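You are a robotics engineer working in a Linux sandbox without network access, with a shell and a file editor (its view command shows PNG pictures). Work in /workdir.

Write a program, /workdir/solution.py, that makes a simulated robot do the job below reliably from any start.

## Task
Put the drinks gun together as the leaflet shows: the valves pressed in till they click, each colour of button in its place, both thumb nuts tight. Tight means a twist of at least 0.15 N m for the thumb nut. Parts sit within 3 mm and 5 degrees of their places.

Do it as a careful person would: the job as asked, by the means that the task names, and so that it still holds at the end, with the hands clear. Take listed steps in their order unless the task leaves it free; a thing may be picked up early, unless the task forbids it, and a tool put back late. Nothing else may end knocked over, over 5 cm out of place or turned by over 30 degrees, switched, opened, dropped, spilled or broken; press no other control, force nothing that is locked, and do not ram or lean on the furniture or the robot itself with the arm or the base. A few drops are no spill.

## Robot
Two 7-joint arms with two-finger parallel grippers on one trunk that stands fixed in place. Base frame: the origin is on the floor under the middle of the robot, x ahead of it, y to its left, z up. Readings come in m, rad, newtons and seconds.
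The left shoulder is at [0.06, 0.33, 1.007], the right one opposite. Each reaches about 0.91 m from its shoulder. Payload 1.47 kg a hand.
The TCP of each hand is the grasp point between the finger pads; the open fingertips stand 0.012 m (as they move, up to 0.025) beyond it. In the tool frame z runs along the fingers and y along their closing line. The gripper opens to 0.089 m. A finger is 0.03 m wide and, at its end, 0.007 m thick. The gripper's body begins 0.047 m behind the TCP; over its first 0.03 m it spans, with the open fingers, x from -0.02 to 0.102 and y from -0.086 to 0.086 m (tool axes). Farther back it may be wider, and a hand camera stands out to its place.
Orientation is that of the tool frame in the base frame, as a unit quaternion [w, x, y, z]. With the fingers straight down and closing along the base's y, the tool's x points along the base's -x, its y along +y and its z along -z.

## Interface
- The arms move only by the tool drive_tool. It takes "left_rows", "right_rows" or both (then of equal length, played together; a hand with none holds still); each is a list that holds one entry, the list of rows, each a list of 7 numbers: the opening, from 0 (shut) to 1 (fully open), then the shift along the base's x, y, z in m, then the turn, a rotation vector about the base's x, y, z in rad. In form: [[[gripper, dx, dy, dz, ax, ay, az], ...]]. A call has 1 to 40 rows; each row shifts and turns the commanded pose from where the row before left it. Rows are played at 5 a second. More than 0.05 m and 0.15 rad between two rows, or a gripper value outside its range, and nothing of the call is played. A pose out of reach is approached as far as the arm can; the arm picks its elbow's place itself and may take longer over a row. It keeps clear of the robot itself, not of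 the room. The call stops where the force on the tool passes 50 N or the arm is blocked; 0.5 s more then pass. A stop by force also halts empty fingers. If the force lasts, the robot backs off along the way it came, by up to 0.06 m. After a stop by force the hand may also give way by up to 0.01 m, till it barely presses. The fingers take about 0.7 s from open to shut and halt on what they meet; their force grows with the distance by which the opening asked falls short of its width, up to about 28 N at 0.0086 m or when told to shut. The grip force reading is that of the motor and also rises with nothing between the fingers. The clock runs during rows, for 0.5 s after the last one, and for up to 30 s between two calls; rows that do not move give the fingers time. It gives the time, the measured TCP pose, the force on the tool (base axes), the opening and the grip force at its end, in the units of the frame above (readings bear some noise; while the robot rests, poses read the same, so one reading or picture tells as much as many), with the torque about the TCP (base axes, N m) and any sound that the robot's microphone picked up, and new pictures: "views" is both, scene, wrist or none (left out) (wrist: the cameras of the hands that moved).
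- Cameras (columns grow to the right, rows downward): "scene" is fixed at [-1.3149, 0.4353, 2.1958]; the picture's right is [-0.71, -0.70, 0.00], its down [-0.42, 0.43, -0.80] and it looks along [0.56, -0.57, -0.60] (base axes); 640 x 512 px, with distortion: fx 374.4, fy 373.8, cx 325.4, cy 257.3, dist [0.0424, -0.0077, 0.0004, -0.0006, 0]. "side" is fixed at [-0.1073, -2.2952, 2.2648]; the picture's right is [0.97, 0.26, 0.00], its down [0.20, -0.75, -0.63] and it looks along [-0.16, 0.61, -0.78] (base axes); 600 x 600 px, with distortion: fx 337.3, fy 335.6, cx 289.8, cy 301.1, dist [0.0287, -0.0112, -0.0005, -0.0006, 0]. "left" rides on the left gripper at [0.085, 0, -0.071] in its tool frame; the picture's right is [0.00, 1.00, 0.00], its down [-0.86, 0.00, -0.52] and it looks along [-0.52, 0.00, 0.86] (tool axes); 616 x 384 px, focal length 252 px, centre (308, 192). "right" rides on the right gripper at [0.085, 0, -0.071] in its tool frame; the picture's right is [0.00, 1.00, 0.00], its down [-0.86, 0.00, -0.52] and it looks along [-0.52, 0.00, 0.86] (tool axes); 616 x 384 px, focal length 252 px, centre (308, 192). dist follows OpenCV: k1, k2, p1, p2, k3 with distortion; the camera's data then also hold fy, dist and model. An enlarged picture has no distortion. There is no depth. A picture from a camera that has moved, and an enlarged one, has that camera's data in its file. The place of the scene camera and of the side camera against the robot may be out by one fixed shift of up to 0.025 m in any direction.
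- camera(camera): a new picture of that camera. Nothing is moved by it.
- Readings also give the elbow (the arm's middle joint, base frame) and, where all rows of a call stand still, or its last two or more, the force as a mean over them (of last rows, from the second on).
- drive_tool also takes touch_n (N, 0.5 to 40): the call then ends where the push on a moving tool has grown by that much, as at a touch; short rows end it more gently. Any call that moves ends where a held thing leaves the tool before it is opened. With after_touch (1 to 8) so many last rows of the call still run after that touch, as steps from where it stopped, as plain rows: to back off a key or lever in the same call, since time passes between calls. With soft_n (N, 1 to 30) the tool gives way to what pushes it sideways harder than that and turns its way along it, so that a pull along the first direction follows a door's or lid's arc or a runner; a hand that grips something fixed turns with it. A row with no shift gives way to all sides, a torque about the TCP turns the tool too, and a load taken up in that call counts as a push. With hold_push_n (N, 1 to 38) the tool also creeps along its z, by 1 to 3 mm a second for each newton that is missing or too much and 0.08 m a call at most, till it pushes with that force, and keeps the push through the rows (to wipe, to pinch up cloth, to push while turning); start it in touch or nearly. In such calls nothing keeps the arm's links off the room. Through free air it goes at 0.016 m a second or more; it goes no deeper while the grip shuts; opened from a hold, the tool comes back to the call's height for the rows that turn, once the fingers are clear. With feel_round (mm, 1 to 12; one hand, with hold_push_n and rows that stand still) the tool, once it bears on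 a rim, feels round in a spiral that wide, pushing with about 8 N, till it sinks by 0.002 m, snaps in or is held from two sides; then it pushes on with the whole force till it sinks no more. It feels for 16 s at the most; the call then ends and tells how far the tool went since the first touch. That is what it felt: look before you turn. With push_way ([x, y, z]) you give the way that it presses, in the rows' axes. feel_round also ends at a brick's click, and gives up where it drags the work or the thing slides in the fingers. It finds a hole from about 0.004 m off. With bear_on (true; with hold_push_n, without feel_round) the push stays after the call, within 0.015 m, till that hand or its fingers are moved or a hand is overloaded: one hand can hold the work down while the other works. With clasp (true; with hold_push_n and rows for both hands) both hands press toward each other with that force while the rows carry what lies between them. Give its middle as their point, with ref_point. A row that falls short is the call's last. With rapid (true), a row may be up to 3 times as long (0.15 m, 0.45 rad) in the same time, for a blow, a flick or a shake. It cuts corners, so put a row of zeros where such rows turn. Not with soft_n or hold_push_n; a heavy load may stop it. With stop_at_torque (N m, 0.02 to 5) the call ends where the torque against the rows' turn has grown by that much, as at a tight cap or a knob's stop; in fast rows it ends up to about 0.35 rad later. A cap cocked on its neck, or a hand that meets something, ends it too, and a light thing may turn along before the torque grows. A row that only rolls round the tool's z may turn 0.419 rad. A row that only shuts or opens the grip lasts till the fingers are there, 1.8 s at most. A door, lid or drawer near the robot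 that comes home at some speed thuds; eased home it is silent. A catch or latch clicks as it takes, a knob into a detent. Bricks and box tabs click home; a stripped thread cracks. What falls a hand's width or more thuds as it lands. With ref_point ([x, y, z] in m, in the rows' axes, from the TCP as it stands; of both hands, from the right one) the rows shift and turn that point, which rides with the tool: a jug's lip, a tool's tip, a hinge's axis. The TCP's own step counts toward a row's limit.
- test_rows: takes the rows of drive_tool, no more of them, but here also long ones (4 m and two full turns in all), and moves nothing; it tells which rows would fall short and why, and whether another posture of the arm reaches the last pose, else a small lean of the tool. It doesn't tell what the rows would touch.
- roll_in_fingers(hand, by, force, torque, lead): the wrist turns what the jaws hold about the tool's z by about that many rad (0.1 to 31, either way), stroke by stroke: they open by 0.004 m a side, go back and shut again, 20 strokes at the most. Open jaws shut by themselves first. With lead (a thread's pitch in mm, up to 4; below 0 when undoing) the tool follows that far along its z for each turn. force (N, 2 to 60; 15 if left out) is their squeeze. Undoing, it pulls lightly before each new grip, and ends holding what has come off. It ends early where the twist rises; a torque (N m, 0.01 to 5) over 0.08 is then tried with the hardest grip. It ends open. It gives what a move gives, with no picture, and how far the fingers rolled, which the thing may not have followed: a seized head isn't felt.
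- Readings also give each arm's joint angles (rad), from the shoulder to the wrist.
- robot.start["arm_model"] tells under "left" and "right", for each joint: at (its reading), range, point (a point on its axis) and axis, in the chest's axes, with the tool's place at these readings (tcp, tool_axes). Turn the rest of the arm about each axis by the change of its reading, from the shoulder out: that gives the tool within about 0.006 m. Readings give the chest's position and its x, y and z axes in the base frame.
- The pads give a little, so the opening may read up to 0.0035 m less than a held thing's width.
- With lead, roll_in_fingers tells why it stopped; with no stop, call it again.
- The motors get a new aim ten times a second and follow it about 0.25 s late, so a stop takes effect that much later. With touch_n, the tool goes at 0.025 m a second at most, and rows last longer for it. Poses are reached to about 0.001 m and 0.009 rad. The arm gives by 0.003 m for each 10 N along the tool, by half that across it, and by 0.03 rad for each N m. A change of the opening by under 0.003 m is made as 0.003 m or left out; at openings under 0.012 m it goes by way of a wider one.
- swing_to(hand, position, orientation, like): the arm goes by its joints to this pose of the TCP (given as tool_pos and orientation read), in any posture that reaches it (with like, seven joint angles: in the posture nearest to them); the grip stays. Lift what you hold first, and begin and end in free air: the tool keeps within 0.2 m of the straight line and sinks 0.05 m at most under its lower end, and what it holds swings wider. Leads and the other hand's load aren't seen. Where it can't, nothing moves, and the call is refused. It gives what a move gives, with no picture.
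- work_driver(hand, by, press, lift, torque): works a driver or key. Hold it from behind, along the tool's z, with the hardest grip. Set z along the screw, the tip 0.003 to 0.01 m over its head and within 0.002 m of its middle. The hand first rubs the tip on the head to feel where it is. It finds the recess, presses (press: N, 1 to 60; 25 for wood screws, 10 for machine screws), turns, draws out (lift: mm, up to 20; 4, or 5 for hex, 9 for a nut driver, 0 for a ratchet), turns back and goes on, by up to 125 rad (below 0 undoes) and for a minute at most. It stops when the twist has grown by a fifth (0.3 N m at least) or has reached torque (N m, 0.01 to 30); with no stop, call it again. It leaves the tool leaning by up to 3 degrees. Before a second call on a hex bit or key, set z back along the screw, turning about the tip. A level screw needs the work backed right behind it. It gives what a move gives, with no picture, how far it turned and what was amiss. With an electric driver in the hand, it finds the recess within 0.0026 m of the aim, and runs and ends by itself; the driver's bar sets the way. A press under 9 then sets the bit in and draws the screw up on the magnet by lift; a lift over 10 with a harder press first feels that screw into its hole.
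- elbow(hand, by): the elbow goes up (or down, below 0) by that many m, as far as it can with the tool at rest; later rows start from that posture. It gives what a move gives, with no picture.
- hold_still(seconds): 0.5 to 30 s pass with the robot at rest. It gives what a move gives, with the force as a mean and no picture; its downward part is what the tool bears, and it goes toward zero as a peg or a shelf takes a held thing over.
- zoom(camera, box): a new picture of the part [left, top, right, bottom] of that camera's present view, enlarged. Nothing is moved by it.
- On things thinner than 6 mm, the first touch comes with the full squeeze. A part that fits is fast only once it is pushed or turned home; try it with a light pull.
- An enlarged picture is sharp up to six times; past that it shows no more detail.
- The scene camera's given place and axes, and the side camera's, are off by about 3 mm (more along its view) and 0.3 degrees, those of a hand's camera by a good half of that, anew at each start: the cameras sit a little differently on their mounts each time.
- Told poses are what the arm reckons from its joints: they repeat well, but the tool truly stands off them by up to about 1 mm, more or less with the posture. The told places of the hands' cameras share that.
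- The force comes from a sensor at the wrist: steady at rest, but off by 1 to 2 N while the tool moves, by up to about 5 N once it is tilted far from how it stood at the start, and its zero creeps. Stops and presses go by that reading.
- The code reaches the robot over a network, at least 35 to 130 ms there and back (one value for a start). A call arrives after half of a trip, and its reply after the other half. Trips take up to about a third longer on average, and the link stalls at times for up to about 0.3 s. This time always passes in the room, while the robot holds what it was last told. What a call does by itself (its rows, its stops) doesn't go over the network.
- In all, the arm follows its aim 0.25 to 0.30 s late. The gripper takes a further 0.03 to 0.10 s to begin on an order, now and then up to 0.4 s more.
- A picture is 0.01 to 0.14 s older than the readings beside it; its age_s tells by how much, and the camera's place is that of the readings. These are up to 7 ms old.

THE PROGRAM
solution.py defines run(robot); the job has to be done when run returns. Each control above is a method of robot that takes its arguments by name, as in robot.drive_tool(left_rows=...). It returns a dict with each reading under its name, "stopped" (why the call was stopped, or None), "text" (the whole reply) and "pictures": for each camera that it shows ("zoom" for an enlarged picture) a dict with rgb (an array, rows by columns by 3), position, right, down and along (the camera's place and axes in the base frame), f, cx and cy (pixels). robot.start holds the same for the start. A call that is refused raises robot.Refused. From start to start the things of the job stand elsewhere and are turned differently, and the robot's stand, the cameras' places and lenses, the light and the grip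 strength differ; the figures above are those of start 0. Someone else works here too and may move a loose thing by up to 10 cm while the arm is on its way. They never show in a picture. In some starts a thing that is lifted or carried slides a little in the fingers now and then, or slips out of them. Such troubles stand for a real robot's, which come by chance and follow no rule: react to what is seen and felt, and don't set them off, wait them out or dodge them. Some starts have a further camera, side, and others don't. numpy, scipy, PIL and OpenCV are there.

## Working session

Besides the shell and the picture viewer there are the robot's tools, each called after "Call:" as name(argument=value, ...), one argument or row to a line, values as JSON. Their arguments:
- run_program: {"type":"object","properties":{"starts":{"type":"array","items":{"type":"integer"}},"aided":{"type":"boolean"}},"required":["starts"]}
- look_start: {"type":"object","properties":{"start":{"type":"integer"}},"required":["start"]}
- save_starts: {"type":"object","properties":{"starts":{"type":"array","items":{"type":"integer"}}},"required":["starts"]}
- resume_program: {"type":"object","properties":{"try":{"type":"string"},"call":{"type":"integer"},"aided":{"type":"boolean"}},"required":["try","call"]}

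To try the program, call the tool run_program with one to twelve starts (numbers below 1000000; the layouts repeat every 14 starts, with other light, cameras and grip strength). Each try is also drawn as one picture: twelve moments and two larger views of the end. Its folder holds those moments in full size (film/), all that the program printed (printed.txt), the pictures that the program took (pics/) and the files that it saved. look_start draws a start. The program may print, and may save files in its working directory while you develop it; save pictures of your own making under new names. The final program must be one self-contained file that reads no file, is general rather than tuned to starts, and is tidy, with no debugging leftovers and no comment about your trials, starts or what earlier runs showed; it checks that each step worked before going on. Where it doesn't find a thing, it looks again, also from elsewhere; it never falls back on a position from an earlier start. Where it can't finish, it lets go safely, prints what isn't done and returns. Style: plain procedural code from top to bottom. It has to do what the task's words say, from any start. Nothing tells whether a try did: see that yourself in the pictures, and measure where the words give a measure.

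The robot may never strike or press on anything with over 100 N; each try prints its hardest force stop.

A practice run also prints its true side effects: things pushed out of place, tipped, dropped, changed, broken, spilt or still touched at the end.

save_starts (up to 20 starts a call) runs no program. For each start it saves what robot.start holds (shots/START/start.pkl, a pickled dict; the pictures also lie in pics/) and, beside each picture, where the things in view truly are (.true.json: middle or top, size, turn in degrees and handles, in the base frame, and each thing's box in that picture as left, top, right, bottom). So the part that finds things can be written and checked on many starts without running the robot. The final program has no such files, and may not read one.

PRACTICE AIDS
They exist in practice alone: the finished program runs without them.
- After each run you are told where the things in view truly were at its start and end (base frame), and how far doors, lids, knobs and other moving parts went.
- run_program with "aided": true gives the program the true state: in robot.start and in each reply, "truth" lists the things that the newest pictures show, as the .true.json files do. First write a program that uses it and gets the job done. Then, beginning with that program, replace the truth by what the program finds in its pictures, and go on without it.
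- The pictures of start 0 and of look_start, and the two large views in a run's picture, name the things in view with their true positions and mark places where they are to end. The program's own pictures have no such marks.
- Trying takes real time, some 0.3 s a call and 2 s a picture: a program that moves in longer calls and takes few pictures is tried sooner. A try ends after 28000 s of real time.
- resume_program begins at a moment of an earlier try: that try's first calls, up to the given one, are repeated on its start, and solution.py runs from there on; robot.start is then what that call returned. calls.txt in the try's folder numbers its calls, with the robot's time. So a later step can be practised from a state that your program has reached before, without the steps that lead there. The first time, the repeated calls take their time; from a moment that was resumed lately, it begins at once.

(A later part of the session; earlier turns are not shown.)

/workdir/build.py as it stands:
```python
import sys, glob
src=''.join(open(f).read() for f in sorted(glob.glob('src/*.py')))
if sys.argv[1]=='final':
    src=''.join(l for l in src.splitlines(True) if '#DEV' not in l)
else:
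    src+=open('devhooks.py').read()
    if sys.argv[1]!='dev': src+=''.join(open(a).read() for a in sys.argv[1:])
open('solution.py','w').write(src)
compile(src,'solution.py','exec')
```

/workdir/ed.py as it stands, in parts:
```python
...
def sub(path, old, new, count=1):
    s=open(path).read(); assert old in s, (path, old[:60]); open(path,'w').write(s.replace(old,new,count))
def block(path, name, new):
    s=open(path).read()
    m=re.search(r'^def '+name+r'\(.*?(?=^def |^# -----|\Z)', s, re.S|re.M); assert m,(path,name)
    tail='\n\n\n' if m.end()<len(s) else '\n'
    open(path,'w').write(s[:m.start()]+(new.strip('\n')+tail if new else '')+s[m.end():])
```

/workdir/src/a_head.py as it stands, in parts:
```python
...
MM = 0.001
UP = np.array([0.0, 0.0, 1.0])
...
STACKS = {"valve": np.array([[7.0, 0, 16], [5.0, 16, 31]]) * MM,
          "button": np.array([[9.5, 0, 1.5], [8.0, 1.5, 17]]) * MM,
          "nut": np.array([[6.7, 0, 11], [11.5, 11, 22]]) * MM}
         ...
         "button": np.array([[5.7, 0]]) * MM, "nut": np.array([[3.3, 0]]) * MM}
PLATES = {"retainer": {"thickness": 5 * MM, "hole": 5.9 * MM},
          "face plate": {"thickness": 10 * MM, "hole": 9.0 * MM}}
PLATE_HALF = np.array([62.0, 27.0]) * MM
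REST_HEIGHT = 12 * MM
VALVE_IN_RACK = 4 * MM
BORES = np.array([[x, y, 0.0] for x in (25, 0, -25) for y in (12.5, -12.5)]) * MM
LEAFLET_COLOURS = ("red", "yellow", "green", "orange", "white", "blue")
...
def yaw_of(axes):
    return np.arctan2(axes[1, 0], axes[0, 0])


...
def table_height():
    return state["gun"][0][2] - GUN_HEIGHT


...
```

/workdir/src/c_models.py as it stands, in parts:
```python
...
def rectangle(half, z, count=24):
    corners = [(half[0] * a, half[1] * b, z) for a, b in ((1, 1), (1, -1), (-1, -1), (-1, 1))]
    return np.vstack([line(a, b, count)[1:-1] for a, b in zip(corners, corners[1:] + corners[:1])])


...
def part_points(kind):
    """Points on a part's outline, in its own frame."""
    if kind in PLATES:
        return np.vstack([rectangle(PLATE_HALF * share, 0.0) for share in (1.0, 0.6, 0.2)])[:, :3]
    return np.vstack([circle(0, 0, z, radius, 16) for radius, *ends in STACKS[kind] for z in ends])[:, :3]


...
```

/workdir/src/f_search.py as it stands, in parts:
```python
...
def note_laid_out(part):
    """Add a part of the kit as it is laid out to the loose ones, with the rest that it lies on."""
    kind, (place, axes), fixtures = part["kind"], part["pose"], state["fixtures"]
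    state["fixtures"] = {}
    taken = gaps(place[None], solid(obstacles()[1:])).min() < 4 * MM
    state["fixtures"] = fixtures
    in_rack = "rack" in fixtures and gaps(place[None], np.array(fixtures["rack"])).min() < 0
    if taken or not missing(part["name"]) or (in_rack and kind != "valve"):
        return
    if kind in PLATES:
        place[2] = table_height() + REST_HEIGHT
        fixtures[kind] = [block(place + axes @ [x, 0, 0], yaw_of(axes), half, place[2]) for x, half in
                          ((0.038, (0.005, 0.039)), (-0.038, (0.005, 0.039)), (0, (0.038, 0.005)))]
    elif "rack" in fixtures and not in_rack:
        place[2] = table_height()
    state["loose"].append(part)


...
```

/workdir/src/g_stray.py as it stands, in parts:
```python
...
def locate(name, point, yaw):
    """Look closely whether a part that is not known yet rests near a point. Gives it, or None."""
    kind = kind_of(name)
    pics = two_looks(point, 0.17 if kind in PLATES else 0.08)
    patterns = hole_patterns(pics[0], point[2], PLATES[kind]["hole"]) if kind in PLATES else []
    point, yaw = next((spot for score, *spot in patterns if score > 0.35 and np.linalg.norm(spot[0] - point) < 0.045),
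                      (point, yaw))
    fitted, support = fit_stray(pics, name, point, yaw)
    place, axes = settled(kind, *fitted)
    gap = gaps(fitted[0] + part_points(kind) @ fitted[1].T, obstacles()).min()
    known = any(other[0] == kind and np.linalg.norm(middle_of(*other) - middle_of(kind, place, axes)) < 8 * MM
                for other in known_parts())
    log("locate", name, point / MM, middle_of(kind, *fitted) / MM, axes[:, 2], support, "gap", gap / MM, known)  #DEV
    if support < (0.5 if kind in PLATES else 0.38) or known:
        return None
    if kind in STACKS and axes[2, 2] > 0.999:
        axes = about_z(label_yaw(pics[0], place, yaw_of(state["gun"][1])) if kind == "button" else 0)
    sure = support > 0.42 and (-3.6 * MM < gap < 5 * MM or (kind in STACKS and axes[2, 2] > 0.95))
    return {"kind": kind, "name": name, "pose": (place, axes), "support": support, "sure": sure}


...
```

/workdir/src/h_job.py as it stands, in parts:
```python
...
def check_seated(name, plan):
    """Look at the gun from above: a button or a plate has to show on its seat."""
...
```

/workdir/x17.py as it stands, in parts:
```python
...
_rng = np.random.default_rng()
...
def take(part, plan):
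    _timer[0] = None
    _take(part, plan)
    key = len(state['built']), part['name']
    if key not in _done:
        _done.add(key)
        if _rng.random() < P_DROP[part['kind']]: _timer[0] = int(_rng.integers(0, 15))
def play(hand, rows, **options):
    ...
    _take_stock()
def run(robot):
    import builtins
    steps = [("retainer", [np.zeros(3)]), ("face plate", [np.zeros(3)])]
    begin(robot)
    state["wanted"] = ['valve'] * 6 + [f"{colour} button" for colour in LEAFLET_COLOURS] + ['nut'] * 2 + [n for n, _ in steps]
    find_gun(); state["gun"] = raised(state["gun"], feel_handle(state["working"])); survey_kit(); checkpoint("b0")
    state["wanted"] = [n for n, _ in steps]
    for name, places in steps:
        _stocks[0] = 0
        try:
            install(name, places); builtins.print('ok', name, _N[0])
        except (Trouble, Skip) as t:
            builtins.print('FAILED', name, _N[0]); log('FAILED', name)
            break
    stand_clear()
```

View /workdir/pics/m.png

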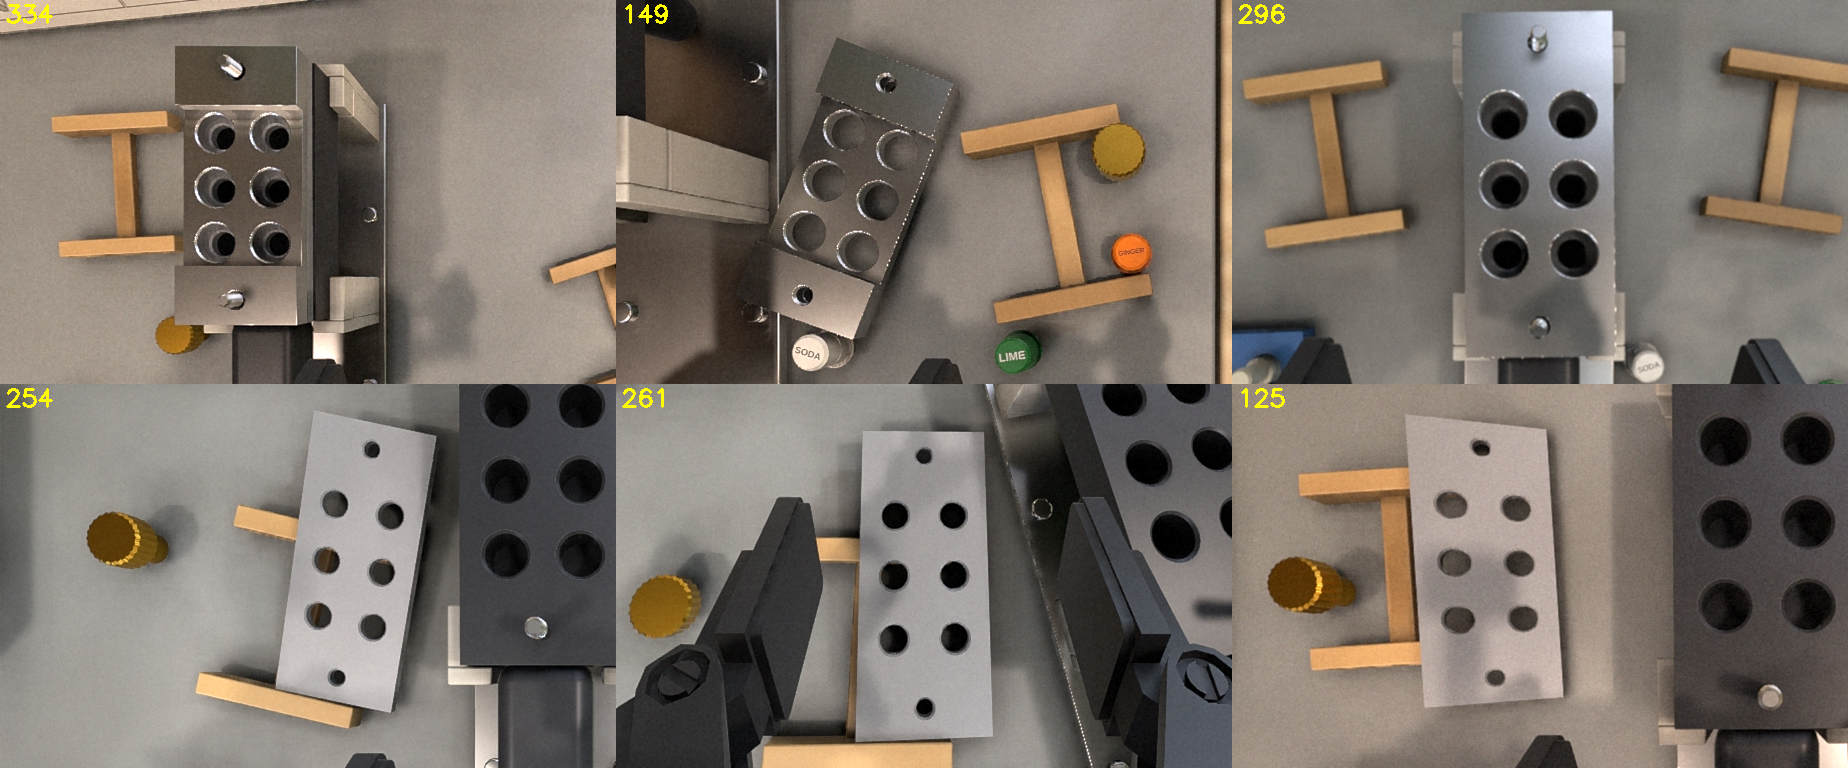

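```bash
cd /workdir && python3 - <<'E'
from ed import *
sub('src/f_search.py','''        fixtures[kind] = [block(place + axes @ [x, 0, 0], yaw_of(axes), half, place[2]) for x, half in
                          ((0.038, (0.005, 0.039)), (-0.038, (0.005, 0.039)), (0, (0.038, 0.005)))]
''','''        fixtures[kind] = [block(place + axes @ [x, 0, 0], yaw_of(axes), half, table_height() + top)
                          for x, *half, top in REST_BLOCKS]
''')
sub('src/a_head.py','''REST_HEIGHT = 12 * MM
''','''REST_HEIGHT = 12 * MM
REST_BLOCKS = np.array([[38, 5, 39, 12], [-38, 5, 39, 12], [0, 38, 5, 4]]) * MM  # middle x, half length and width, top
''')
sub('src/a_head.py','''PLATES = {"retainer": {"thickness": 5 * MM, "hole": 5.9 * MM},
          "face plate": {"thickness": 10 * MM, "hole": 9.0 * MM}}''','''PLATES = {"retainer": {"thickness": 5 * MM, "hole": 5.9 * MM, "feet": 0.0},
          "face plate": {"thickness": 10 * MM, "hole": 9.0 * MM, "feet": 5 * MM}}''')
sub('src/c_models.py','''        return np.vstack([rectangle(PLATE_HALF * share, 0.0) for share in (1.0, 0.6, 0.2)])[:, :3]
''','''        points = np.vstack([rectangle(PLATE_HALF * share, 0.0) for share in (1.0, 0.6, 0.2)])[:, :3]
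        return points + (np.abs(points[:, :1]) < 0.038) * PLATES[kind]["feet"] * UP
''')
sub('src/g_stray.py','''    sure = support > 0.42 and (-3.6 * MM < gap < 5 * MM or (kind in STACKS and axes[2, 2] > 0.95))
''','''    rests = -3.6 * MM < gap < 5 * MM or (kind in STACKS and axes[2, 2] > 0.95)
    sure = rests and support > (0.62 if kind in PLATES else 0.42)
''')
s=open('x17.py').read()
s=s.replace("int(_rng.integers(0, 15))","int(_rng.integers(2, 10))").replace("def run(robot):","def check_seated(name, plan): pass\ndef run(robot):")
open('x17.py','w').write(s)
E
python3 build.py x17.py; awk 'length>120 && !/#DEV/ {print FILENAME": "FNR": "length}' src/*.py
```

```text
src/b_vis.py: 86: 121
src/b_vis.py: 96: 121
src/e_plan.py: 43: 122
src/g_handle.py: 74: 121
src/g_handle.py: 130: 124
src/g_stray.py: 84: 122
src/g_tip.py: 57: 126
src/g_tip.py: 132: 130
src/h_job.py: 53: 121
src/h_job.py: 175: 121
```

Call:
run_program(
  starts=[3,4,5,7,9,13],
  aided=true,
)

```text
start 3: the program ran to its end; ended at 251 s after 201 calls; force stops 0; side effects: none; picture: runs/032_start3/film.png
truly, at the start (base frame, m): red button middle [0.583, -0.043, 0.738], turned -66.0 degrees; yellow button middle [0.51, -0.148, 0.738], turned -100.0 degrees; green button middle [0.653, -0.144, 0.738], turned -87.0 degrees; orange button middle [0.55, -0.12, 0.738], turned -106.0 degrees; white button middle [0.673, -0.041, 0.738], turned -73.0 degrees; blue button middle [0.601, -0.137, 0.738], turned -106.0 degrees; retainer plate middle [0.783, 0.126, 0.744], turned -82.0 degrees; face plate middle [0.772, -0.093, 0.747], turned -98.0 degrees; valve cartridge middle [0.626, 0.238, 0.749], turned -88.0 degrees; valve cartridge middle [0.628, 0.196, 0.749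], turned -88.0 degrees; valve cartridge middle [0.629, 0.154, 0.749], turned -88.0 degrees; valve cartridge middle [0.668, 0.239, 0.749], turned -88.0 degrees; valve cartridge middle [0.67, 0.198, 0.749], turned -88.0 degrees; valve cartridge middle [0.671, 0.156, 0.749], turned -88.0 degrees; thumb nut middle [0.77, 0.232, 0.741], turned -78.0 degrees; thumb nut middle [0.7, -0.177, 0.741], turned -79.0 degrees
truly, at the end (base frame, m): red button middle [0.583, -0.043, 0.738], turned -66.0 degrees; yellow button middle [0.51, -0.148, 0.738], turned -100.0 degrees; green button middle [0.653, -0.144, 0.738], turned -87.0 degrees; orange button middle [0.55, -0.12, 0.738], turned -106.0 degrees; white button middle [0.673, -0.041, 0.738], turned -73.0 degrees; blue button middle [0.601, -0.137, 0.738], turned -106.0 degrees; retainer plate middle [0.755, 0.014, 0.806], turned -90.0 degrees; face plate middle [0.755, 0.015, 0.814], turned -90.0 degrees; valve cartridge middle [0.626, 0.238, 0.749], turned -88.0 degrees; valve cartridge middle [0.628, 0.196, 0.749], turned -88.0 degrees; valve cartridge middle [0.629, 0.154, 0.749], turned -88.0 degrees; valve cartridge middle [0.668, 0.239, 0.749], turned -88.0 degrees; valve cartridge middle [0.67, 0.198, 0.749], turned -88.0 degrees; valve cartridge middle [0.671, 0.156, 0.749], turned -88.0 degrees; thumb nut middle [0.77, 0.232, 0.741], turned -78.0 degrees; thumb nut middle [0.7, -0.177, 0.741], turned -79.0 degrees
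ok retainer 111
ok face plate 199

start 4: the program ran to its end; ended at 248 s after 197 calls; force stops 0; side effects: none; picture: runs/032_start4/film.png
truly, at the start (base frame, m): red button middle [0.675, -0.129, 0.738], turned -101.0 degrees; yellow button middle [0.591, -0.173, 0.738], turned -111.0 degrees; green button middle [0.683, -0.07, 0.738], turned -80.0 degrees; orange button middle [0.526, -0.086, 0.738], turned -100.0 degrees; white button middle [0.625, -0.057, 0.738], turned -117.0 degrees; blue button middle [0.655, -0.174, 0.738], turned -74.0 degrees; retainer plate middle [0.755, 0.132, 0.744], turned -87.0 degrees; face plate middle [0.782, -0.103, 0.747], turned -74.0 degrees; valve cartridge middle [0.592, 0.214, 0.749], turned -85.0 degrees; valve cartridge middle [0.595, 0.172, 0.749], turned -85.0 degrees; valve cartridge middle [0.598, 0.13, 0.749], turned -85.0 degrees; valve cartridge middle [0.633, 0.217, 0.749], turned -85.0 degrees; valve cartridge middle [0.637, 0.175, 0.749], turned -85.0 degrees; valve cartridge middle [0.64, 0.133, 0.749], turned -85.0 degrees; thumb nut middle [0.748, 0.214, 0.741], turned -94.0 degrees; thumb nut middle [0.77, -0.194, 0.741], turned -82.0 degrees
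truly, at the end (base frame, m): red button middle [0.675, -0.129, 0.738], turned -101.0 degrees; yellow button middle [0.591, -0.173, 0.738], turned -111.0 degrees; green button middle [0.683, -0.07, 0.738], turned -80.0 degrees; orange button middle [0.526, -0.086, 0.738], turned -100.0 degrees; white button middle [0.625, -0.057, 0.738], turned -117.0 degrees; blue button middle [0.655, -0.174, 0.738], turned -74.0 degrees; retainer plate middle [0.756, 0.015, 0.806], turned -90.0 degrees; face plate middle [0.755, 0.015, 0.814], turned -90.0 degrees; valve cartridge middle [0.592, 0.214, 0.749], turned -85.0 degrees; valve cartridge middle [0.595, 0.172, 0.749], turned -85.0 degrees; valve cartridge middle [0.598, 0.13, 0.749], turned -85.0 degrees; valve cartridge middle [0.633, 0.217, 0.749], turned -85.0 degrees; valve cartridge middle [0.637, 0.175, 0.749], turned -85.0 degrees; valve cartridge middle [0.64, 0.133, 0.749], turned -85.0 degrees; thumb nut middle [0.748, 0.214, 0.741], turned -94.0 degrees; thumb nut middle [0.77, -0.194, 0.741], turned -82.0 degrees
ok retainer 130
ok face plate 195

start 5: the program ran to its end; ended at 932 s after 597 calls; force stops 0; side effects: none; picture: runs/032_start5/film.png
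truly, at the start (base frame, m): red button middle [0.539, -0.062, 0.738], turned -67.0 degrees; yellow button middle [0.656, -0.143, 0.738], turned -73.0 degrees; green button middle [0.589, -0.084, 0.738], turned -102.0 degrees; orange button middle [0.524, -0.146, 0.738], turned -122.0 degrees; white button middle [0.651, -0.094, 0.738], turned -73.0 degrees; blue button middle [0.7, -0.04, 0.738], turned -95.0 degrees; retainer plate middle [0.718, 0.123, 0.744], turned -103.0 degrees; face plate middle [0.746, -0.113, 0.747], turned -90.0 degrees; valve cartridge middle [0.569, 0.199, 0.749], turned -102.0 degrees; valve cartridge middle [0.56, 0.158, 0.749], turned -102.0 degrees; valve cartridge middle [0.551, 0.116, 0.749], turned -102.0 degrees; valve cartridge middle [0.61, 0.19, 0.749], turned -102.0 degrees; valve cartridge middle [0.601, 0.149, 0.749], turned -102.0 degrees; valve cartridge middle [0.592, 0.108, 0.749], turned -102.0 degrees; thumb nut middle [0.749, 0.207, 0.741], turned -89.0 degrees; thumb nut middle [0.705, -0.186, 0.741], turned -100.0 degrees
truly, at the end (base frame, m): red button middle [0.539, -0.062, 0.738], turned -67.0 degrees; yellow button middle [0.656, -0.143, 0.738], turned -73.0 degrees; green button middle [0.589, -0.084, 0.738], turned -102.0 degrees; orange button middle [0.524, -0.146, 0.738], turned -122.0 degrees; white button middle [0.651, -0.094, 0.738], turned -73.0 degrees; blue button middle [0.653, -0.038, 0.738], turned -137.0 degrees; retainer plate middle [0.754, 0.015, 0.806], turned -90.0 degrees; face plate middle [0.754, 0.016, 0.814], turned 90.0 degrees; valve cartridge middle [0.569, 0.199, 0.749], turned -102.0 degrees; valve cartridge middle [0.56, 0.158, 0.749], turned -102.0 degrees; valve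 cartridge middle [0.551, 0.116, 0.749], turned -102.0 degrees; valve cartridge middle [0.61, 0.19, 0.749], turned -102.0 degrees; valve cartridge middle [0.601, 0.149, 0.749], turned -102.0 degrees; valve cartridge middle [0.592, 0.108, 0.749], turned -102.0 degrees; thumb nut middle [0.749, 0.207, 0.741], turned -89.0 degrees; thumb nut middle [0.7, -0.223, 0.741], turned -114.0 degrees
ok retainer 94
FAILED face plate 594

start 7: the program ran to its end; ended at 754 s after 499 calls; force stops 0; side effects: none; picture: runs/032_start7/film.png
truly, at the start (base frame, m): red button middle [0.637, -0.132, 0.738], turned -81.0 degrees; yellow button middle [0.549, -0.162, 0.738], turned -79.0 degrees; green button middle [0.583, -0.056, 0.738], turned -95.0 degrees; orange button middle [0.754, -0.199, 0.738], turned -108.0 degrees; white button middle [0.633, -0.068, 0.738], turned -96.0 degrees; blue button middle [0.62, -0.191, 0.738], turned -101.0 degrees; retainer plate middle [0.777, 0.129, 0.744], turned -87.0 degrees; face plate middle [0.742, -0.1, 0.747], turned -101.0 degrees; valve cartridge middle [0.618, 0.251, 0.749], turned -90.0 degrees; valve cartridge middle [0.618, 0.209, 0.749], turned -90.0 degrees; valve cartridge middle [0.618, 0.167, 0.749], turned -90.0 degrees; valve cartridge middle [0.66, 0.251, 0.749], turned -90.0 degrees; valve cartridge middle [0.66, 0.209, 0.749], turned -90.0 degrees; valve cartridge middle [0.66, 0.167, 0.749], turned -90.0 degrees; thumb nut middle [0.66, 0.091, 0.741], turned -124.0 degrees; thumb nut middle [0.703, -0.185, 0.741], turned -124.0 degrees
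truly, at the end (base frame, m): red button middle [0.637, -0.132, 0.738], turned -81.0 degrees; yellow button middle [0.549, -0.162, 0.738], turned -79.0 degrees; green button middle [0.583, -0.056, 0.738], turned -95.0 degrees; orange button middle [0.754, -0.199, 0.738], turned -108.0 degrees; white button middle [0.633, -0.068, 0.738], turned -96.0 degrees; blue button middle [0.62, -0.191, 0.738], turned -101.0 degrees; retainer plate middle [0.779, 0.127, 0.769], turned -97.0 degrees; face plate middle [0.742, -0.1, 0.747], turned -101.0 degrees; valve cartridge middle [0.618, 0.251, 0.749], turned -90.0 degrees; valve cartridge middle [0.618, 0.209, 0.749], turned -90.0 degrees; valve cartridge middle [0.618, 0.167, 0.749], turned -90.0 degrees; valve cartridge middle [0.66, 0.251, 0.749], turned -90.0 degrees; valve cartridge middle [0.66, 0.209, 0.749], turned -90.0 degrees; valve cartridge middle [0.66, 0.167, 0.749], turned -90.0 degrees; thumb nut middle [0.66, 0.091, 0.741], turned -124.0 degrees; thumb nut middle [0.703, -0.185, 0.741], turned -124.0 degrees
FAILED retainer 496

start 9: the program ran to its end; ended at 830 s after 546 calls; force stops 0; side effects: none; picture: runs/032_start9/film.png
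truly, at the start (base frame, m): red button middle [0.649, -0.137, 0.738], turned -91.0 degrees; yellow button middle [0.547, -0.164, 0.738], turned -112.0 degrees; green button middle [0.534, -0.077, 0.738], turned -86.0 degrees; orange button middle [0.615, -0.189, 0.738], turned -101.0 degrees; white button middle [0.623, -0.059, 0.738], turned -113.0 degrees; blue button middle [0.583, -0.085, 0.738], turned -94.0 degrees; retainer plate middle [0.766, 0.135, 0.744], turned -101.0 degrees; face plate middle [0.754, -0.097, 0.747], turned -85.0 degrees; valve cartridge middle [0.614, 0.207, 0.749], turned -115.0 degrees; valve cartridge middle [0.597, 0.169, 0.749], turned -115.0 degrees; valve cartridge middle [0.579, 0.131, 0.749], turned -115.0 degrees; valve cartridge middle [0.652, 0.19, 0.749], turned -115.0 degrees; valve cartridge middle [0.635, 0.152, 0.749], turned -115.0 degrees; valve cartridge middle [0.617, 0.114, 0.749], turned -115.0 degrees; thumb nut middle [0.758, 0.213, 0.741], turned -121.0 degrees; thumb nut middle [0.686, -0.188, 0.741], turned -81.0 degrees
truly, at the end (base frame, m): red button middle [0.649, -0.137, 0.738], turned -91.0 degrees; yellow button middle [0.547, -0.164, 0.738], turned -112.0 degrees; green button middle [0.534, -0.077, 0.738], turned -86.0 degrees; orange button middle [0.615, -0.189, 0.738], turned -101.0 degrees; white button middle [0.623, -0.059, 0.738], turned -113.0 degrees; blue button middle [0.583, -0.085, 0.738], turned -94.0 degrees; retainer plate middle [0.755, 0.016, 0.806], turned -90.0 degrees; face plate middle [0.754, 0.015, 0.814], turned 90.0 degrees; valve cartridge middle [0.614, 0.207, 0.749], turned -115.0 degrees; valve cartridge middle [0.597, 0.169, 0.749], turned -115.0 degrees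; valve cartridge middle [0.579, 0.131, 0.749], turned -115.0 degrees; valve cartridge middle [0.652, 0.19, 0.749], turned -115.0 degrees; valve cartridge middle [0.635, 0.152, 0.749], turned -115.0 degrees; valve cartridge middle [0.617, 0.114, 0.749], turned -115.0 degrees; thumb nut middle [0.758, 0.213, 0.741], turned -121.0 degrees; thumb nut middle [0.686, -0.188, 0.741], turned -81.0 degrees
ok retainer 87
FAILED face plate 543

start 13: the program ran to its end; ended at 288 s after 202 calls; force stops 0; side effects: none; picture: runs/032_start13/film.png
truly, at the start (base frame, m): red button middle [0.419, 0.322, 0.738], turned -83.0 degrees; yellow button middle [0.556, 0.368, 0.738], turned -37.0 degrees; green button middle [0.349, 0.376, 0.738], turned -61.0 degrees; orange button middle [0.541, 0.264, 0.738], turned -75.0 degrees; white button middle [0.518, 0.426, 0.738], turned -28.0 degrees; blue button middle [0.482, 0.324, 0.738], turned -56.0 degrees; retainer plate middle [0.459, 0.623, 0.744], turned -40.0 degrees; face plate middle [0.618, 0.455, 0.747], turned -45.0 degrees; valve cartridge middle [0.266, 0.542, 0.749], turned -42.0 degrees; valve cartridge middle [0.297, 0.514, 0.749], turned -42.0 degrees; valve cartridge middle [0.329, 0.486, 0.749], turned -42.0 degrees; valve cartridge middle [0.294, 0.573, 0.749], turned -42.0 degrees; valve cartridge middle [0.325, 0.545, 0.749], turned -42.0 degrees; valve cartridge middle [0.357, 0.517, 0.749], turned -42.0 degrees; thumb nut middle [0.299, 0.67, 0.741], turned -24.0 degrees; thumb nut middle [0.666, 0.389, 0.741], turned -40.0 degrees
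truly, at the end (base frame, m): red button middle [0.419, 0.322, 0.738], turned -83.0 degrees; yellow button middle [0.556, 0.368, 0.738], turned -37.0 degrees; green button middle [0.349, 0.376, 0.738], turned -61.0 degrees; orange button middle [0.541, 0.264, 0.738], turned -75.0 degrees; white button middle [0.518, 0.426, 0.738], turned -28.0 degrees; blue button middle [0.482, 0.324, 0.738], turned -56.0 degrees; retainer plate middle [0.522, 0.545, 0.806], turned -45.0 degrees; face plate middle [0.523, 0.545, 0.814], turned -45.0 degrees; valve cartridge middle [0.266, 0.542, 0.749], turned -42.0 degrees; valve cartridge middle [0.297, 0.514, 0.749], turned -42.0 degrees; valve cartridge middle [0.329, 0.486, 0.749], turned -42.0 degrees; valve cartridge middle [0.294, 0.573, 0.749], turned -42.0 degrees; valve cartridge middle [0.325, 0.545, 0.749], turned -42.0 degrees; valve cartridge middle [0.357, 0.517, 0.749], turned -42.0 degrees; thumb nut middle [0.299, 0.67, 0.741], turned -24.0 degrees; thumb nut middle [0.666, 0.389, 0.741], turned -40.0 degrees
ok retainer 120
ok face plate 200
```

```bash
cd /workdir; cat > P <<'E'
#!/bin/bash
# P rundir... : plate summary
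for r in "$@"; do echo "== $r"; ./L $r | grep -E "DROP|TROUBLE|SWEEP|locate|FAILED|PLAN|TRUTH" | awk '!/locate/ || $(NF-3)>0.58' | sed -E 's/(locate [a-z ]+)\[[^]]*\] /\1/; s/TRUTH.*(retain\[[^]]*\][^ ]*).*(face p\[[^]]*\][^ ]*).*/T \1 \2/; s/ yaws.*//; s/ yaw .*//; s/retainer/R/; s/face plate/F/; s/TROUBLE/!/' | grep -v dropped | awk '/locate/{n++; if(n>1) next} !/locate/{n=0} 1' | cut -c1-100 | tr '\n' ';' | cut -c1-1300; echo; done
E
chmod +x P; ./P runs/032_start{5,7,9}
```

```text
== runs/032_start5
[33] PLAN R right cost 3.273 1.28 (0.75, 0, 0, 0);[44] DROP R 2 8;[71] locate R [709.73 109.3 744.19] [0. 0. 1.] 0.832 gap -1.043 False;[72] T retain[0.711, 0.108, 0.744]t0y-100.0 face p[0.746, -0.113, 0.747]t0y-90.0;[73] PLAN R right cost 3.901 1.277 (0.75, 0, 0, 0);[95] PLAN F right cost 1.093 0.069 (0.65, 0, 0, 0);[103] DROP F 5 11;[130] locate F [744.23 -69.07 730.66] [-0.07 -0.02 1. ] 0.696 gap -9.464 False;[244] T retain[0.755, 0.014, 0.806]t0y-89.0 face p[0.745, -0.071, 0.735]t180y86.0;[244] SWEEP F right 32.193 [-11.65 -43.47 0. ] 0.003;[269] locate F [ 731.53 -109.86 729.49] [-0.07 0.02 1. ] 0.619 gap -10.876 False;[269] SWEEP F right 26.845 [10.39 -6. 0. ] 0.003;[282] locate F [ 740.3 -115.64 730.96] [-0.06 -0.01 1. ] 0.588 gap -8.254 False;[283] PLAN F right cost 19.992 10.253 (0.55, 0.01, 0, np.float64(0.0033));[305] ! F it is not in its place;[330] locate F [752.92 16.01 809.11] [-0.09 0.02 1. ] 0.591 gap -2.479 False;[443] T retain[0.754, 0.015, 0.806]t0y-90.0 face p[0.754, 0.016, 0.814]t180y90.0;[453] ! F it is not in its place;[478] locate F [753.21 16.03 809.87] [-0.06 0.01 1. ] 0.597 gap -2.543 False;[581] T retain[0.754, 0.015, 0.806]t0y-90.0 face p[0.754, 0.016, 0.814]t180y90.0;[593] ! F it is not in its place;[594] FAILED F;

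== runs/032_start7
[33] PLAN R left cost 2.078 0.074 (0.65, 0, 0, 0);[44] DROP R 7 11;[51] ! R the left hand did not get where it was sent (out of reach);[189] T retain[0.779, 0.127, 0.769]t90y-97.0 face p[0.742, -0.1, 0.747]t0y-101.0;[200] ! R it is not in its place;[231] locate R [754.36 13.15 801.14] [-0.02 -0.05 1. ] 0.581 gap -6.112 False;[336] T retain[0.779, 0.127, 0.769]t90y-97.0 face p[0.742, -0.1, 0.747]t0y-101.0;[347] ! R it is not in its place;[483] T retain[0.779, 0.127, 0.769]t90y-97.0 face p[0.742, -0.1, 0.747]t0y-101.0;[495] ! R it is not in its place;[496] FAILED R;

== runs/032_start9
[33] PLAN R left cost 2.013 0.005 (0.65, 0, 0, 0);[44] DROP R 9 13;[76] locate R [754.56 15.08 805.24] [ 0. -0. 1.] 0.793 gap -1.185 False;[77] T retain[0.755, 0.014, 0.806]t0y-90.0 face p[0.754, -0.097, 0.747]t0y-85.0;[88] PLAN F left cost 2.788 0.606 (0.75, 0, 0, 0);[99] DROP F 4 10;[126] locate F [745.78 -75. 734.66] [-0. -0. 1.] 0.617 gap -4.691 False;[238] T retain[0.755, 0.016, 0.806]t0y-90.0 face p[0.747, -0.076, 0.739]t176y179.0;[238] SWEEP F right 26.459 [-11.59 -3.11 0. ] 0.003;[263] locate F [735.92 -78.4 734.17] [-0.03 -0.02 1. ] 0.61 gap -3.943 False;[264] PLAN F right cost 10.541 3.162 (0.65, 0, 0, np.float64(0.0033));[286] ! F it is not in its place;[313] locate F [752.91 15.58 809.43] [-0.07 0.01 1. ] 0.592 gap -1.624 False;[424] T retain[0.755, 0.016, 0.806]t0y-90.0 face p[0.754, 0.015, 0.814]t180y90.0;[424] ! F no hand has the room and the reach to take it and put it in;[451] locate F [753.1 15.81 809.57] [-0.07 -0.03 1. ] 0.596 gap -2.179 False;[532] T retain[0.755, 0.016, 0.806]t0y-90.0 face p[0.754, 0.015, 0.814]t180y90.0;[542] ! F it is not in its place;[543] FAILED F;
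```

```bash
cd /workdir && ls && wc -l src/*.py && cat build.py && awk 'length>120 && !/#DEV/ {print FILENAME": "FNR}' src/*.py
```

```text
L
P
S
build.py
data
dev.py
devhooks.py
ed.py
geo.py
lib0.py
mont.py
pics
runs
shots
show.py
solution.py
src
src_old
src_v1
src_v2
start0
t1.py
t10.py
t11.py
t12.py
t13.py
t14.py
t15.py
t16.py
t17.py
t18.py
t19.py
t2.py
t20.py
t21.py
t22.py
t23.py
t24.py
t3.py
t4.py
t5.py
t6.py
t7.py
t8.py
t9.py
x1.py
x10.py
x11.py
x12.py
x13.py
x14.py
x15.py
x16.py
x17.py
x2.py
x3.py
x4.py
x5.py
x6.py
x7.py
x8.py
x9.py
xlib.py
  134 src/a_head.py
  121 src/b_vis.py
  324 src/c_models.py
  175 src/d_motion.py
  215 src/e_plan.py
  166 src/f_search.py
  194 src/g_handle.py
  147 src/g_stray.py
  265 src/g_tip.py
  264 src/h_job.py
 2005 total
import sys, glob
src=''.join(open(f).read() for f in sorted(glob.glob('src/*.py')))
if sys.argv[1]=='final':
    src=''.join(l for l in src.splitlines(True) if '#DEV' not in l)
else:
    src+=open('devhooks.py').read()
    if sys.argv[1]!='dev': src+=''.join(open(a).read() for a in sys.argv[1:])
open('solution.py','w').write(src)
compile(src,'solution.py','exec')
src/b_vis.py: 86
src/b_vis.py: 96
src/e_plan.py: 43
src/g_handle.py: 74
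src/g_handle.py: 130
src/g_stray.py: 84
src/g_tip.py: 57
src/g_tip.py: 132
src/h_job.py: 53
src/h_job.py: 175
```

```bash
cd /workdir && cat src/a_head.py src/b_vis.py
```

```text
"""Put the drinks gun together: valves, retainer plate, buttons, face plate, thumb nuts.

The hands work leaning forward with the camera on the upper side, so that it looks
straight down. Every part is measured just before it is taken, again in the fingers,
and once more in its place. Lengths are in metres, angles in radians.
"""
import contextlib
import itertools

import cv2
import numpy as np
from scipy.ndimage import maximum_filter
from scipy.spatial.transform import Rotation

MM = 0.001
UP = np.array([0.0, 0.0, 1.0])
HANDS = ("left", "right")

# The hand and its camera, in the tool frame.
FULL_OPENING = 0.0887
CAMERA_PLACE = np.array([0.085, 0.0, -0.071])
CAMERA_AXES = np.array([[0.0, 1.0, 0.0], [-0.8563, 0.0, -0.5164], [-0.5164, 0.0, 0.8563]])
JOINT_STIFFNESS = np.array([1150.0, 1150, 770, 770, 770, 615, 615])
TOOL_GIVE = np.array([0.15, 0.15, 0.3]) * MM
EASY_POSTURE = np.array([0.0, -0.3, 0.0, 2.1, 0.0, 1.0, 0.0])

# The kit. Round parts are stacks of (radius, bottom, top). The gun's frame has its origin in
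# the middle of its top face, x from the handle to the far stud and y to the left.
USUAL_TABLE_HEIGHT = 0.73
GUN_HEIGHT = 73.5 * MM
GUN_BLOCKS = np.array([  # middle x and y, half length and width, top, bottom
    [0, 0, 63, 28, 0, -25], [-118, 0, 56, 17, -2, -28], [-191, 0, 17, 11, -4, -26], [22, 0, 12, 12, -25, -58],
    [58, 0, 10, 35, -14, -74], [-54, 0, 14, 35, -14, -74], [-150, 0, 7, 18, -28, -74], [-47, 0, 118, 41, -69, -74],
    *[[x, y, 4, 4, -66, -74] for x in (0, -110) for y in (-32, 32)]]) * MM
HANDLE_TOP = np.array([-110.0, 0, -2]) * MM
STACKS = {"valve": np.array([[7.0, 0, 16], [5.0, 16, 31]]) * MM,
          "button": np.array([[9.5, 0, 1.5], [8.0, 1.5, 17]]) * MM,
          "nut": np.array([[6.7, 0, 11], [11.5, 11, 22]]) * MM}
RINGS = {"valve": np.array([[6.0, 0], [7, 5], [7, 11]]) * MM,  # further circles that show: radius, height
         "button": np.array([[5.7, 0]]) * MM, "nut": np.array([[3.3, 0]]) * MM}
PLATES = {"retainer": {"thickness": 5 * MM, "hole": 5.9 * MM, "feet": 0.0},
          "face plate": {"thickness": 10 * MM, "hole": 9.0 * MM, "feet": 5 * MM}}
PLATE_HALF = np.array([62.0, 27.0]) * MM
REST_HEIGHT = 12 * MM
REST_BLOCKS = np.array([[38, 5, 39, 12], [-38, 5, 39, 12], [0, 38, 5, 4]]) * MM  # middle x, half length and width, top
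VALVE_IN_RACK = 4 * MM
BORES = np.array([[x, y, 0.0] for x in (25, 0, -25) for y in (12.5, -12.5)]) * MM
LEAFLET_COLOURS = ("red", "yellow", "green", "orange", "white", "blue")
PART_COLOURS = {"valve": ("white",), "button": LEAFLET_COLOURS, "nut": ("yellow", "orange")}
TINTS = {  # hue and its spread, least and most saturation, brightness in the shade; all against the table's grey
    "valve": (46, 20, 0.08, 0.25, 0.8), "nut": (40, 14, 0.6, 1, 0.25),
    "red button": (350, 20, 0.4, 1, 0.25), "yellow button": (53, 21, 0.5, 1, 0.4),
    "green button": (128, 52, 0.35, 1, 0.2), "orange button": (21, 11, 0.6, 1, 0.4),
    "white button": (0, 180, 0, 0.12, 1.4), "blue button": (235, 50, 0.4, 1, 0.2)}
STUDS = np.array([[51.0, 0, 0], [-51.0, 0, 0]]) * MM
STUD_HEIGHT = 25 * MM
SEAT_HEIGHTS = {"valve": -15.5 * MM, "retainer": 0.0, "button": 7 * MM, "face plate": 5 * MM, "nut": 15.5 * MM}

# How each part is held: how high over its foot the pads' lowest corners lie and how far behind
# its middle, its width there, and the openings for taking it and for letting it go.
GRIPS = {kind: dict(zip(("height", "behind", "width", "take", "release"), np.array(values) * MM))
         for kind, values in {"valve": (18.5, 2, 10, 24, 14), "button": (8, 1, 16, 29, 20),
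                              "nut": (12, 1, 23, 36, 29), "retainer": (-3, 4, 54, 62, 60),
                              "face plate": (-2, 4, 54, 62, 60)}.items()}

# How each part goes in, as heights over its seat: where it first meets the gun, how far down the fingers
# take it, where it is well in and where it will do on a second go; then the pushes (N) that it may need.
ENTRIES = {kind: dict(zip(("rim", "deepest", "well in", "will do"), np.array(heights) * MM), pushes=pushes)
           for kind, heights, pushes in (("valve", (15.5, 6, 8.5, 12.5), (8, 13, 17, 20)),
                                         ("retainer", (25, 4, 11, 11), (2, 3, 4)),
                                         ("button", (8.5, 2, 5, 5), (4, 7, 12)),
                                         ("face plate", (20, 2, 11, 11), (3, 4, 4, 5, 6)),
                                         ("nut", (9.5, 4, 7.5, 7.5), (3,)))}
NUT_STROKE = 0.8
TILTS = (-0.35, -0.2, 0.0, 0.25, 0.5, 0.75, 0.95, 1.1, 1.2)

# Where the cameras look the table over: x and y of the place under the camera, its height, and the
# y and the span of the picture's middle. The last two of the usual views look under the gun.
USUAL_VIEWS = ((-0.015, -0.125, 0.3, -0.125, 0.27), (-0.195, -0.125, 0.3, -0.125, 0.27), (-0.03, -0.18, 0.19, 0, 0.17),
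               (-0.03, 0.18, 0.19, 0, 0.17), (-0.195, 0.125, 0.3, 0.125, 0.27), (-0.015, 0.125, 0.3, 0.125, 0.27))
FURTHER_VIEWS = ((0.06, 0.25, 0.3, 0.25, 0.3), (-0.14, 0.25, 0.3, 0.25, 0.3), (-0.2, 0, 0.25, 0, 0.3),
                 (0.08, 0, 0.3, 0, 0.3), (0.06, -0.25, 0.3, -0.25, 0.3), (-0.14, -0.25, 0.3, -0.25, 0.3))

state = {}


class Trouble(Exception):
    """A step did not work out; the caller looks again and tries anew."""


# ---------------------------------------------------------------- geometry

def turn(vector):
    return Rotation.from_rotvec(vector).as_matrix()


def about_z(angle):
    return turn(UP * angle)


def heading(yaw):
    return np.array([np.cos(yaw), np.sin(yaw), 0.0])


def yaw_of(axes):
    return np.arctan2(axes[1, 0], axes[0, 0])


def wrap(angle, period=2 * np.pi):
    return (angle + period / 2) % period - period / 2


def unit(vectors):
    return vectors / np.linalg.norm(vectors, axis=-1, keepdims=True)


def raised(pose, height):
    return pose[0] + height * UP, pose[1]


def on_gun(points):
    """Points of the gun's frame in the base frame."""
    return state["gun"][0] + np.asarray(points) @ state["gun"][1].T


def table_height():
    return state["gun"][0][2] - GUN_HEIGHT


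def leaning(yaw, tilt, roll=0.0):
    """Tool axes: fingers down, their tips swung forward along yaw by tilt, the camera on top."""
    z = np.sin(tilt) * heading(yaw) - np.cos(tilt) * UP
    x = np.cos(tilt) * heading(yaw) + np.sin(tilt) * UP
    return turn(roll * heading(yaw)) @ np.column_stack([x, np.cross(z, x), z])


# ---------------------------------------------------------------- pictures

def prepared(raw, hand):
    """A hand camera's picture with the tool's pose and the camera's corrected place."""
    axes = np.array([raw["right"], raw["down"], raw["along"]], float)
    tool = Rotation.from_matrix(axes.T @ CAMERA_AXES).as_matrix()
    tcp = np.array(raw["position"]) - tool @ state["told_mount"][hand] - state["sag"][hand] * UP
    return {"rgb": np.asarray(raw["rgb"], np.float32), "axes": axes, "f": raw["f"],
            "centre": np.array([raw["cx"], raw["cy"]]) - 0.5, "tool": tool, "tcp": tcp,
            "eye": tcp + tool @ state["mount"][hand]}


def project(pic, points):
    seen = (points - pic["eye"]) @ pic["axes"].T
    return pic["centre"] + pic["f"] * seen[..., :2] / np.maximum(seen[..., 2:], 1e-3)


def on_level(pic, pixels, z):
    """The points at height z that are seen at some pixels."""
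    rays = (np.asarray(pixels) - pic["centre"]) / pic["f"] @ pic["axes"][:2] + pic["axes"][2]
    return pic["eye"] + rays * (z - pic["eye"][2]) / np.minimum(rays[..., 2:], -1e-3)


def sample(image, pixels):
    """Image values at an array of pixel places; zero outside the image."""
    flat = pixels.reshape(-1, 2).astype(np.float32)
    padded = np.resize(flat, (-(-len(flat) // 1024) * 1024, 2)).reshape(-1, 1024, 2)
    values = cv2.remap(image, padded, None, cv2.INTER_LINEAR)
    values = values.reshape((-1,) + image.shape[2:])[:len(flat)]
    return values.reshape(pixels.shape[:-1] + image.shape[2:])


def edge_tensor(rgb, blur):
    """Products of the relative colour gradients, in units of a just clear edge."""
    smooth = cv2.GaussianBlur(rgb, (0, 0), blur)
    window = 2 * int(3 * blur) + 3
    level = cv2.dilate(smooth.mean(axis=2), np.ones((window, window), np.uint8))
    level = cv2.blur(level, (window, window))[..., None] + np.float32(10)
    gx = cv2.Sobel(smooth, cv2.CV_32F, 1, 0, ksize=1) / level
    gy = cv2.Sobel(smooth, cv2.CV_32F, 0, 1, ksize=1) / level
    tensor = np.dstack([(gx * gx).sum(2), (gx * gy).sum(2), (gy * gy).sum(2)])
    energy = tensor[..., 0] + tensor[..., 2]
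    grain = np.sqrt(np.percentile(energy[energy > 0], 35)) if energy.any() else 0.0
    return tensor / np.float32(2.0 * grain + 0.05 / blur) ** 2


def edge_support(pic, points, tangents, blur):
    """How strongly the picture shows an edge at each model point, from 0 to 1."""
    if ("edges", blur) not in pic:
        pic["edges", blur] = edge_tensor(pic["rgb"], blur)
    pixels = project(pic, points)
    t = project(pic, points + 1e-4 * tangents) - pixels
    t /= np.linalg.norm(t, axis=-1, keepdims=True) + 1e-12
    j = sample(pic["edges", blur], pixels)
    across = j[..., 0] * t[..., 1] ** 2 - 2 * j[..., 1] * t[..., 0] * t[..., 1] + j[..., 2] * t[..., 0] ** 2
    along = j[..., 0] + j[..., 2] - across
    strength = np.sqrt(np.maximum(across - 3 * along, 0.0))
    return strength / (strength + 1.0)


def line(a, b, count):
    a, b = np.array(a, float), np.array(b, float)
    return np.hstack([np.linspace(a, b, count), np.tile(unit(b - a), (count, 1))])


def circle(x, y, z, radius, count=36):
    a = np.arange(count) * 2 * np.pi / count
    zero = np.zeros(count)
    return np.column_stack([x + radius * np.cos(a), y + radius * np.sin(a), z + zero,
                            -np.sin(a), np.cos(a), zero])


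def moved(model, place, axes):
    return np.hstack([model[:, :3] @ axes.T + place, model[:, 3:] @ axes.T])


def fit_edges(views, pivot, freedoms, step=0.5 * MM, polished=4):
    """Move an edge model (rows of point and tangent) till it lies on the edges of some pictures.

    views: (picture, model as seen there) each. freedoms: (shift direction, turn axis, range) each.
    Gives the shift, the turn about pivot and the edges' mean support.
    """
    shifts, spins, limits = (np.array(column, float) for column in zip(*freedoms))
    speeds = [np.cross(shifts[:, None] + np.cross(spins[:, None], model[:, :3] - pivot), unit(model[:, :3] - pic["eye"]))
              for pic, model in views]
    steps = step / np.linalg.norm(np.hstack(speeds), axis=2).max(axis=1).clip(1e-3)

    def scores(trials, blur, most):
        rotations = Rotation.from_rotvec(trials @ spins).as_matrix().transpose(0, 2, 1)
        support = []
        for pic, model in views:
            pixel = (pivot - pic["eye"]) @ pic["axes"][2] / pic["f"]
            points = (model[:, :3] - pivot) @ rotations + (pivot + trials @ shifts)[:, None]
            support.append(edge_support(pic, points, model[:, 3:] @ rotations, np.clip(round(blur / pixel, 1), 1, most)))
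        return np.hstack(support).mean(axis=1)

    grid = np.array(list(itertools.product(*[np.linspace(-r, r, 2 * int(np.ceil(r / s)) + 1)
                                             for r, s in zip(limits, steps)])))
    values = np.concatenate([scores(part, 0.6 * step, 5) for part in np.array_split(grid, 1 + len(grid) // 1000)])
    around = np.array(list(itertools.product((-1.0, 0.0, 1.0), repeat=len(freedoms)))) * steps
    tried, results = [], []
    for start in grid[np.argsort(-values)[:200]]:
        if len(tried) < polished and all(np.abs((start - other) / steps).max() >= 1.5 for other in tried):
            tried.append(start)
            for scale in (0.6, 0.4, 0.3, 0.2, 0.15, 0.1, 0.07, 0.05, 0.03):
                trials = np.clip(start + scale * around, -limits - steps, limits + steps)
                local = scores(trials, 0.12 * MM, 2)
                start = trials[np.argmax(local)]
            results.append((local.max(), start))
    support, best = max(results, key=lambda result: result[0], default=(values.max(), grid[np.argmax(values)]))
    return best @ shifts, turn(best @ spins), float(support)


def slide(direction, limit):
    return direction, np.zeros(3), limit


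def spin(axis, limit):
    return np.zeros(3), axis, limit
```

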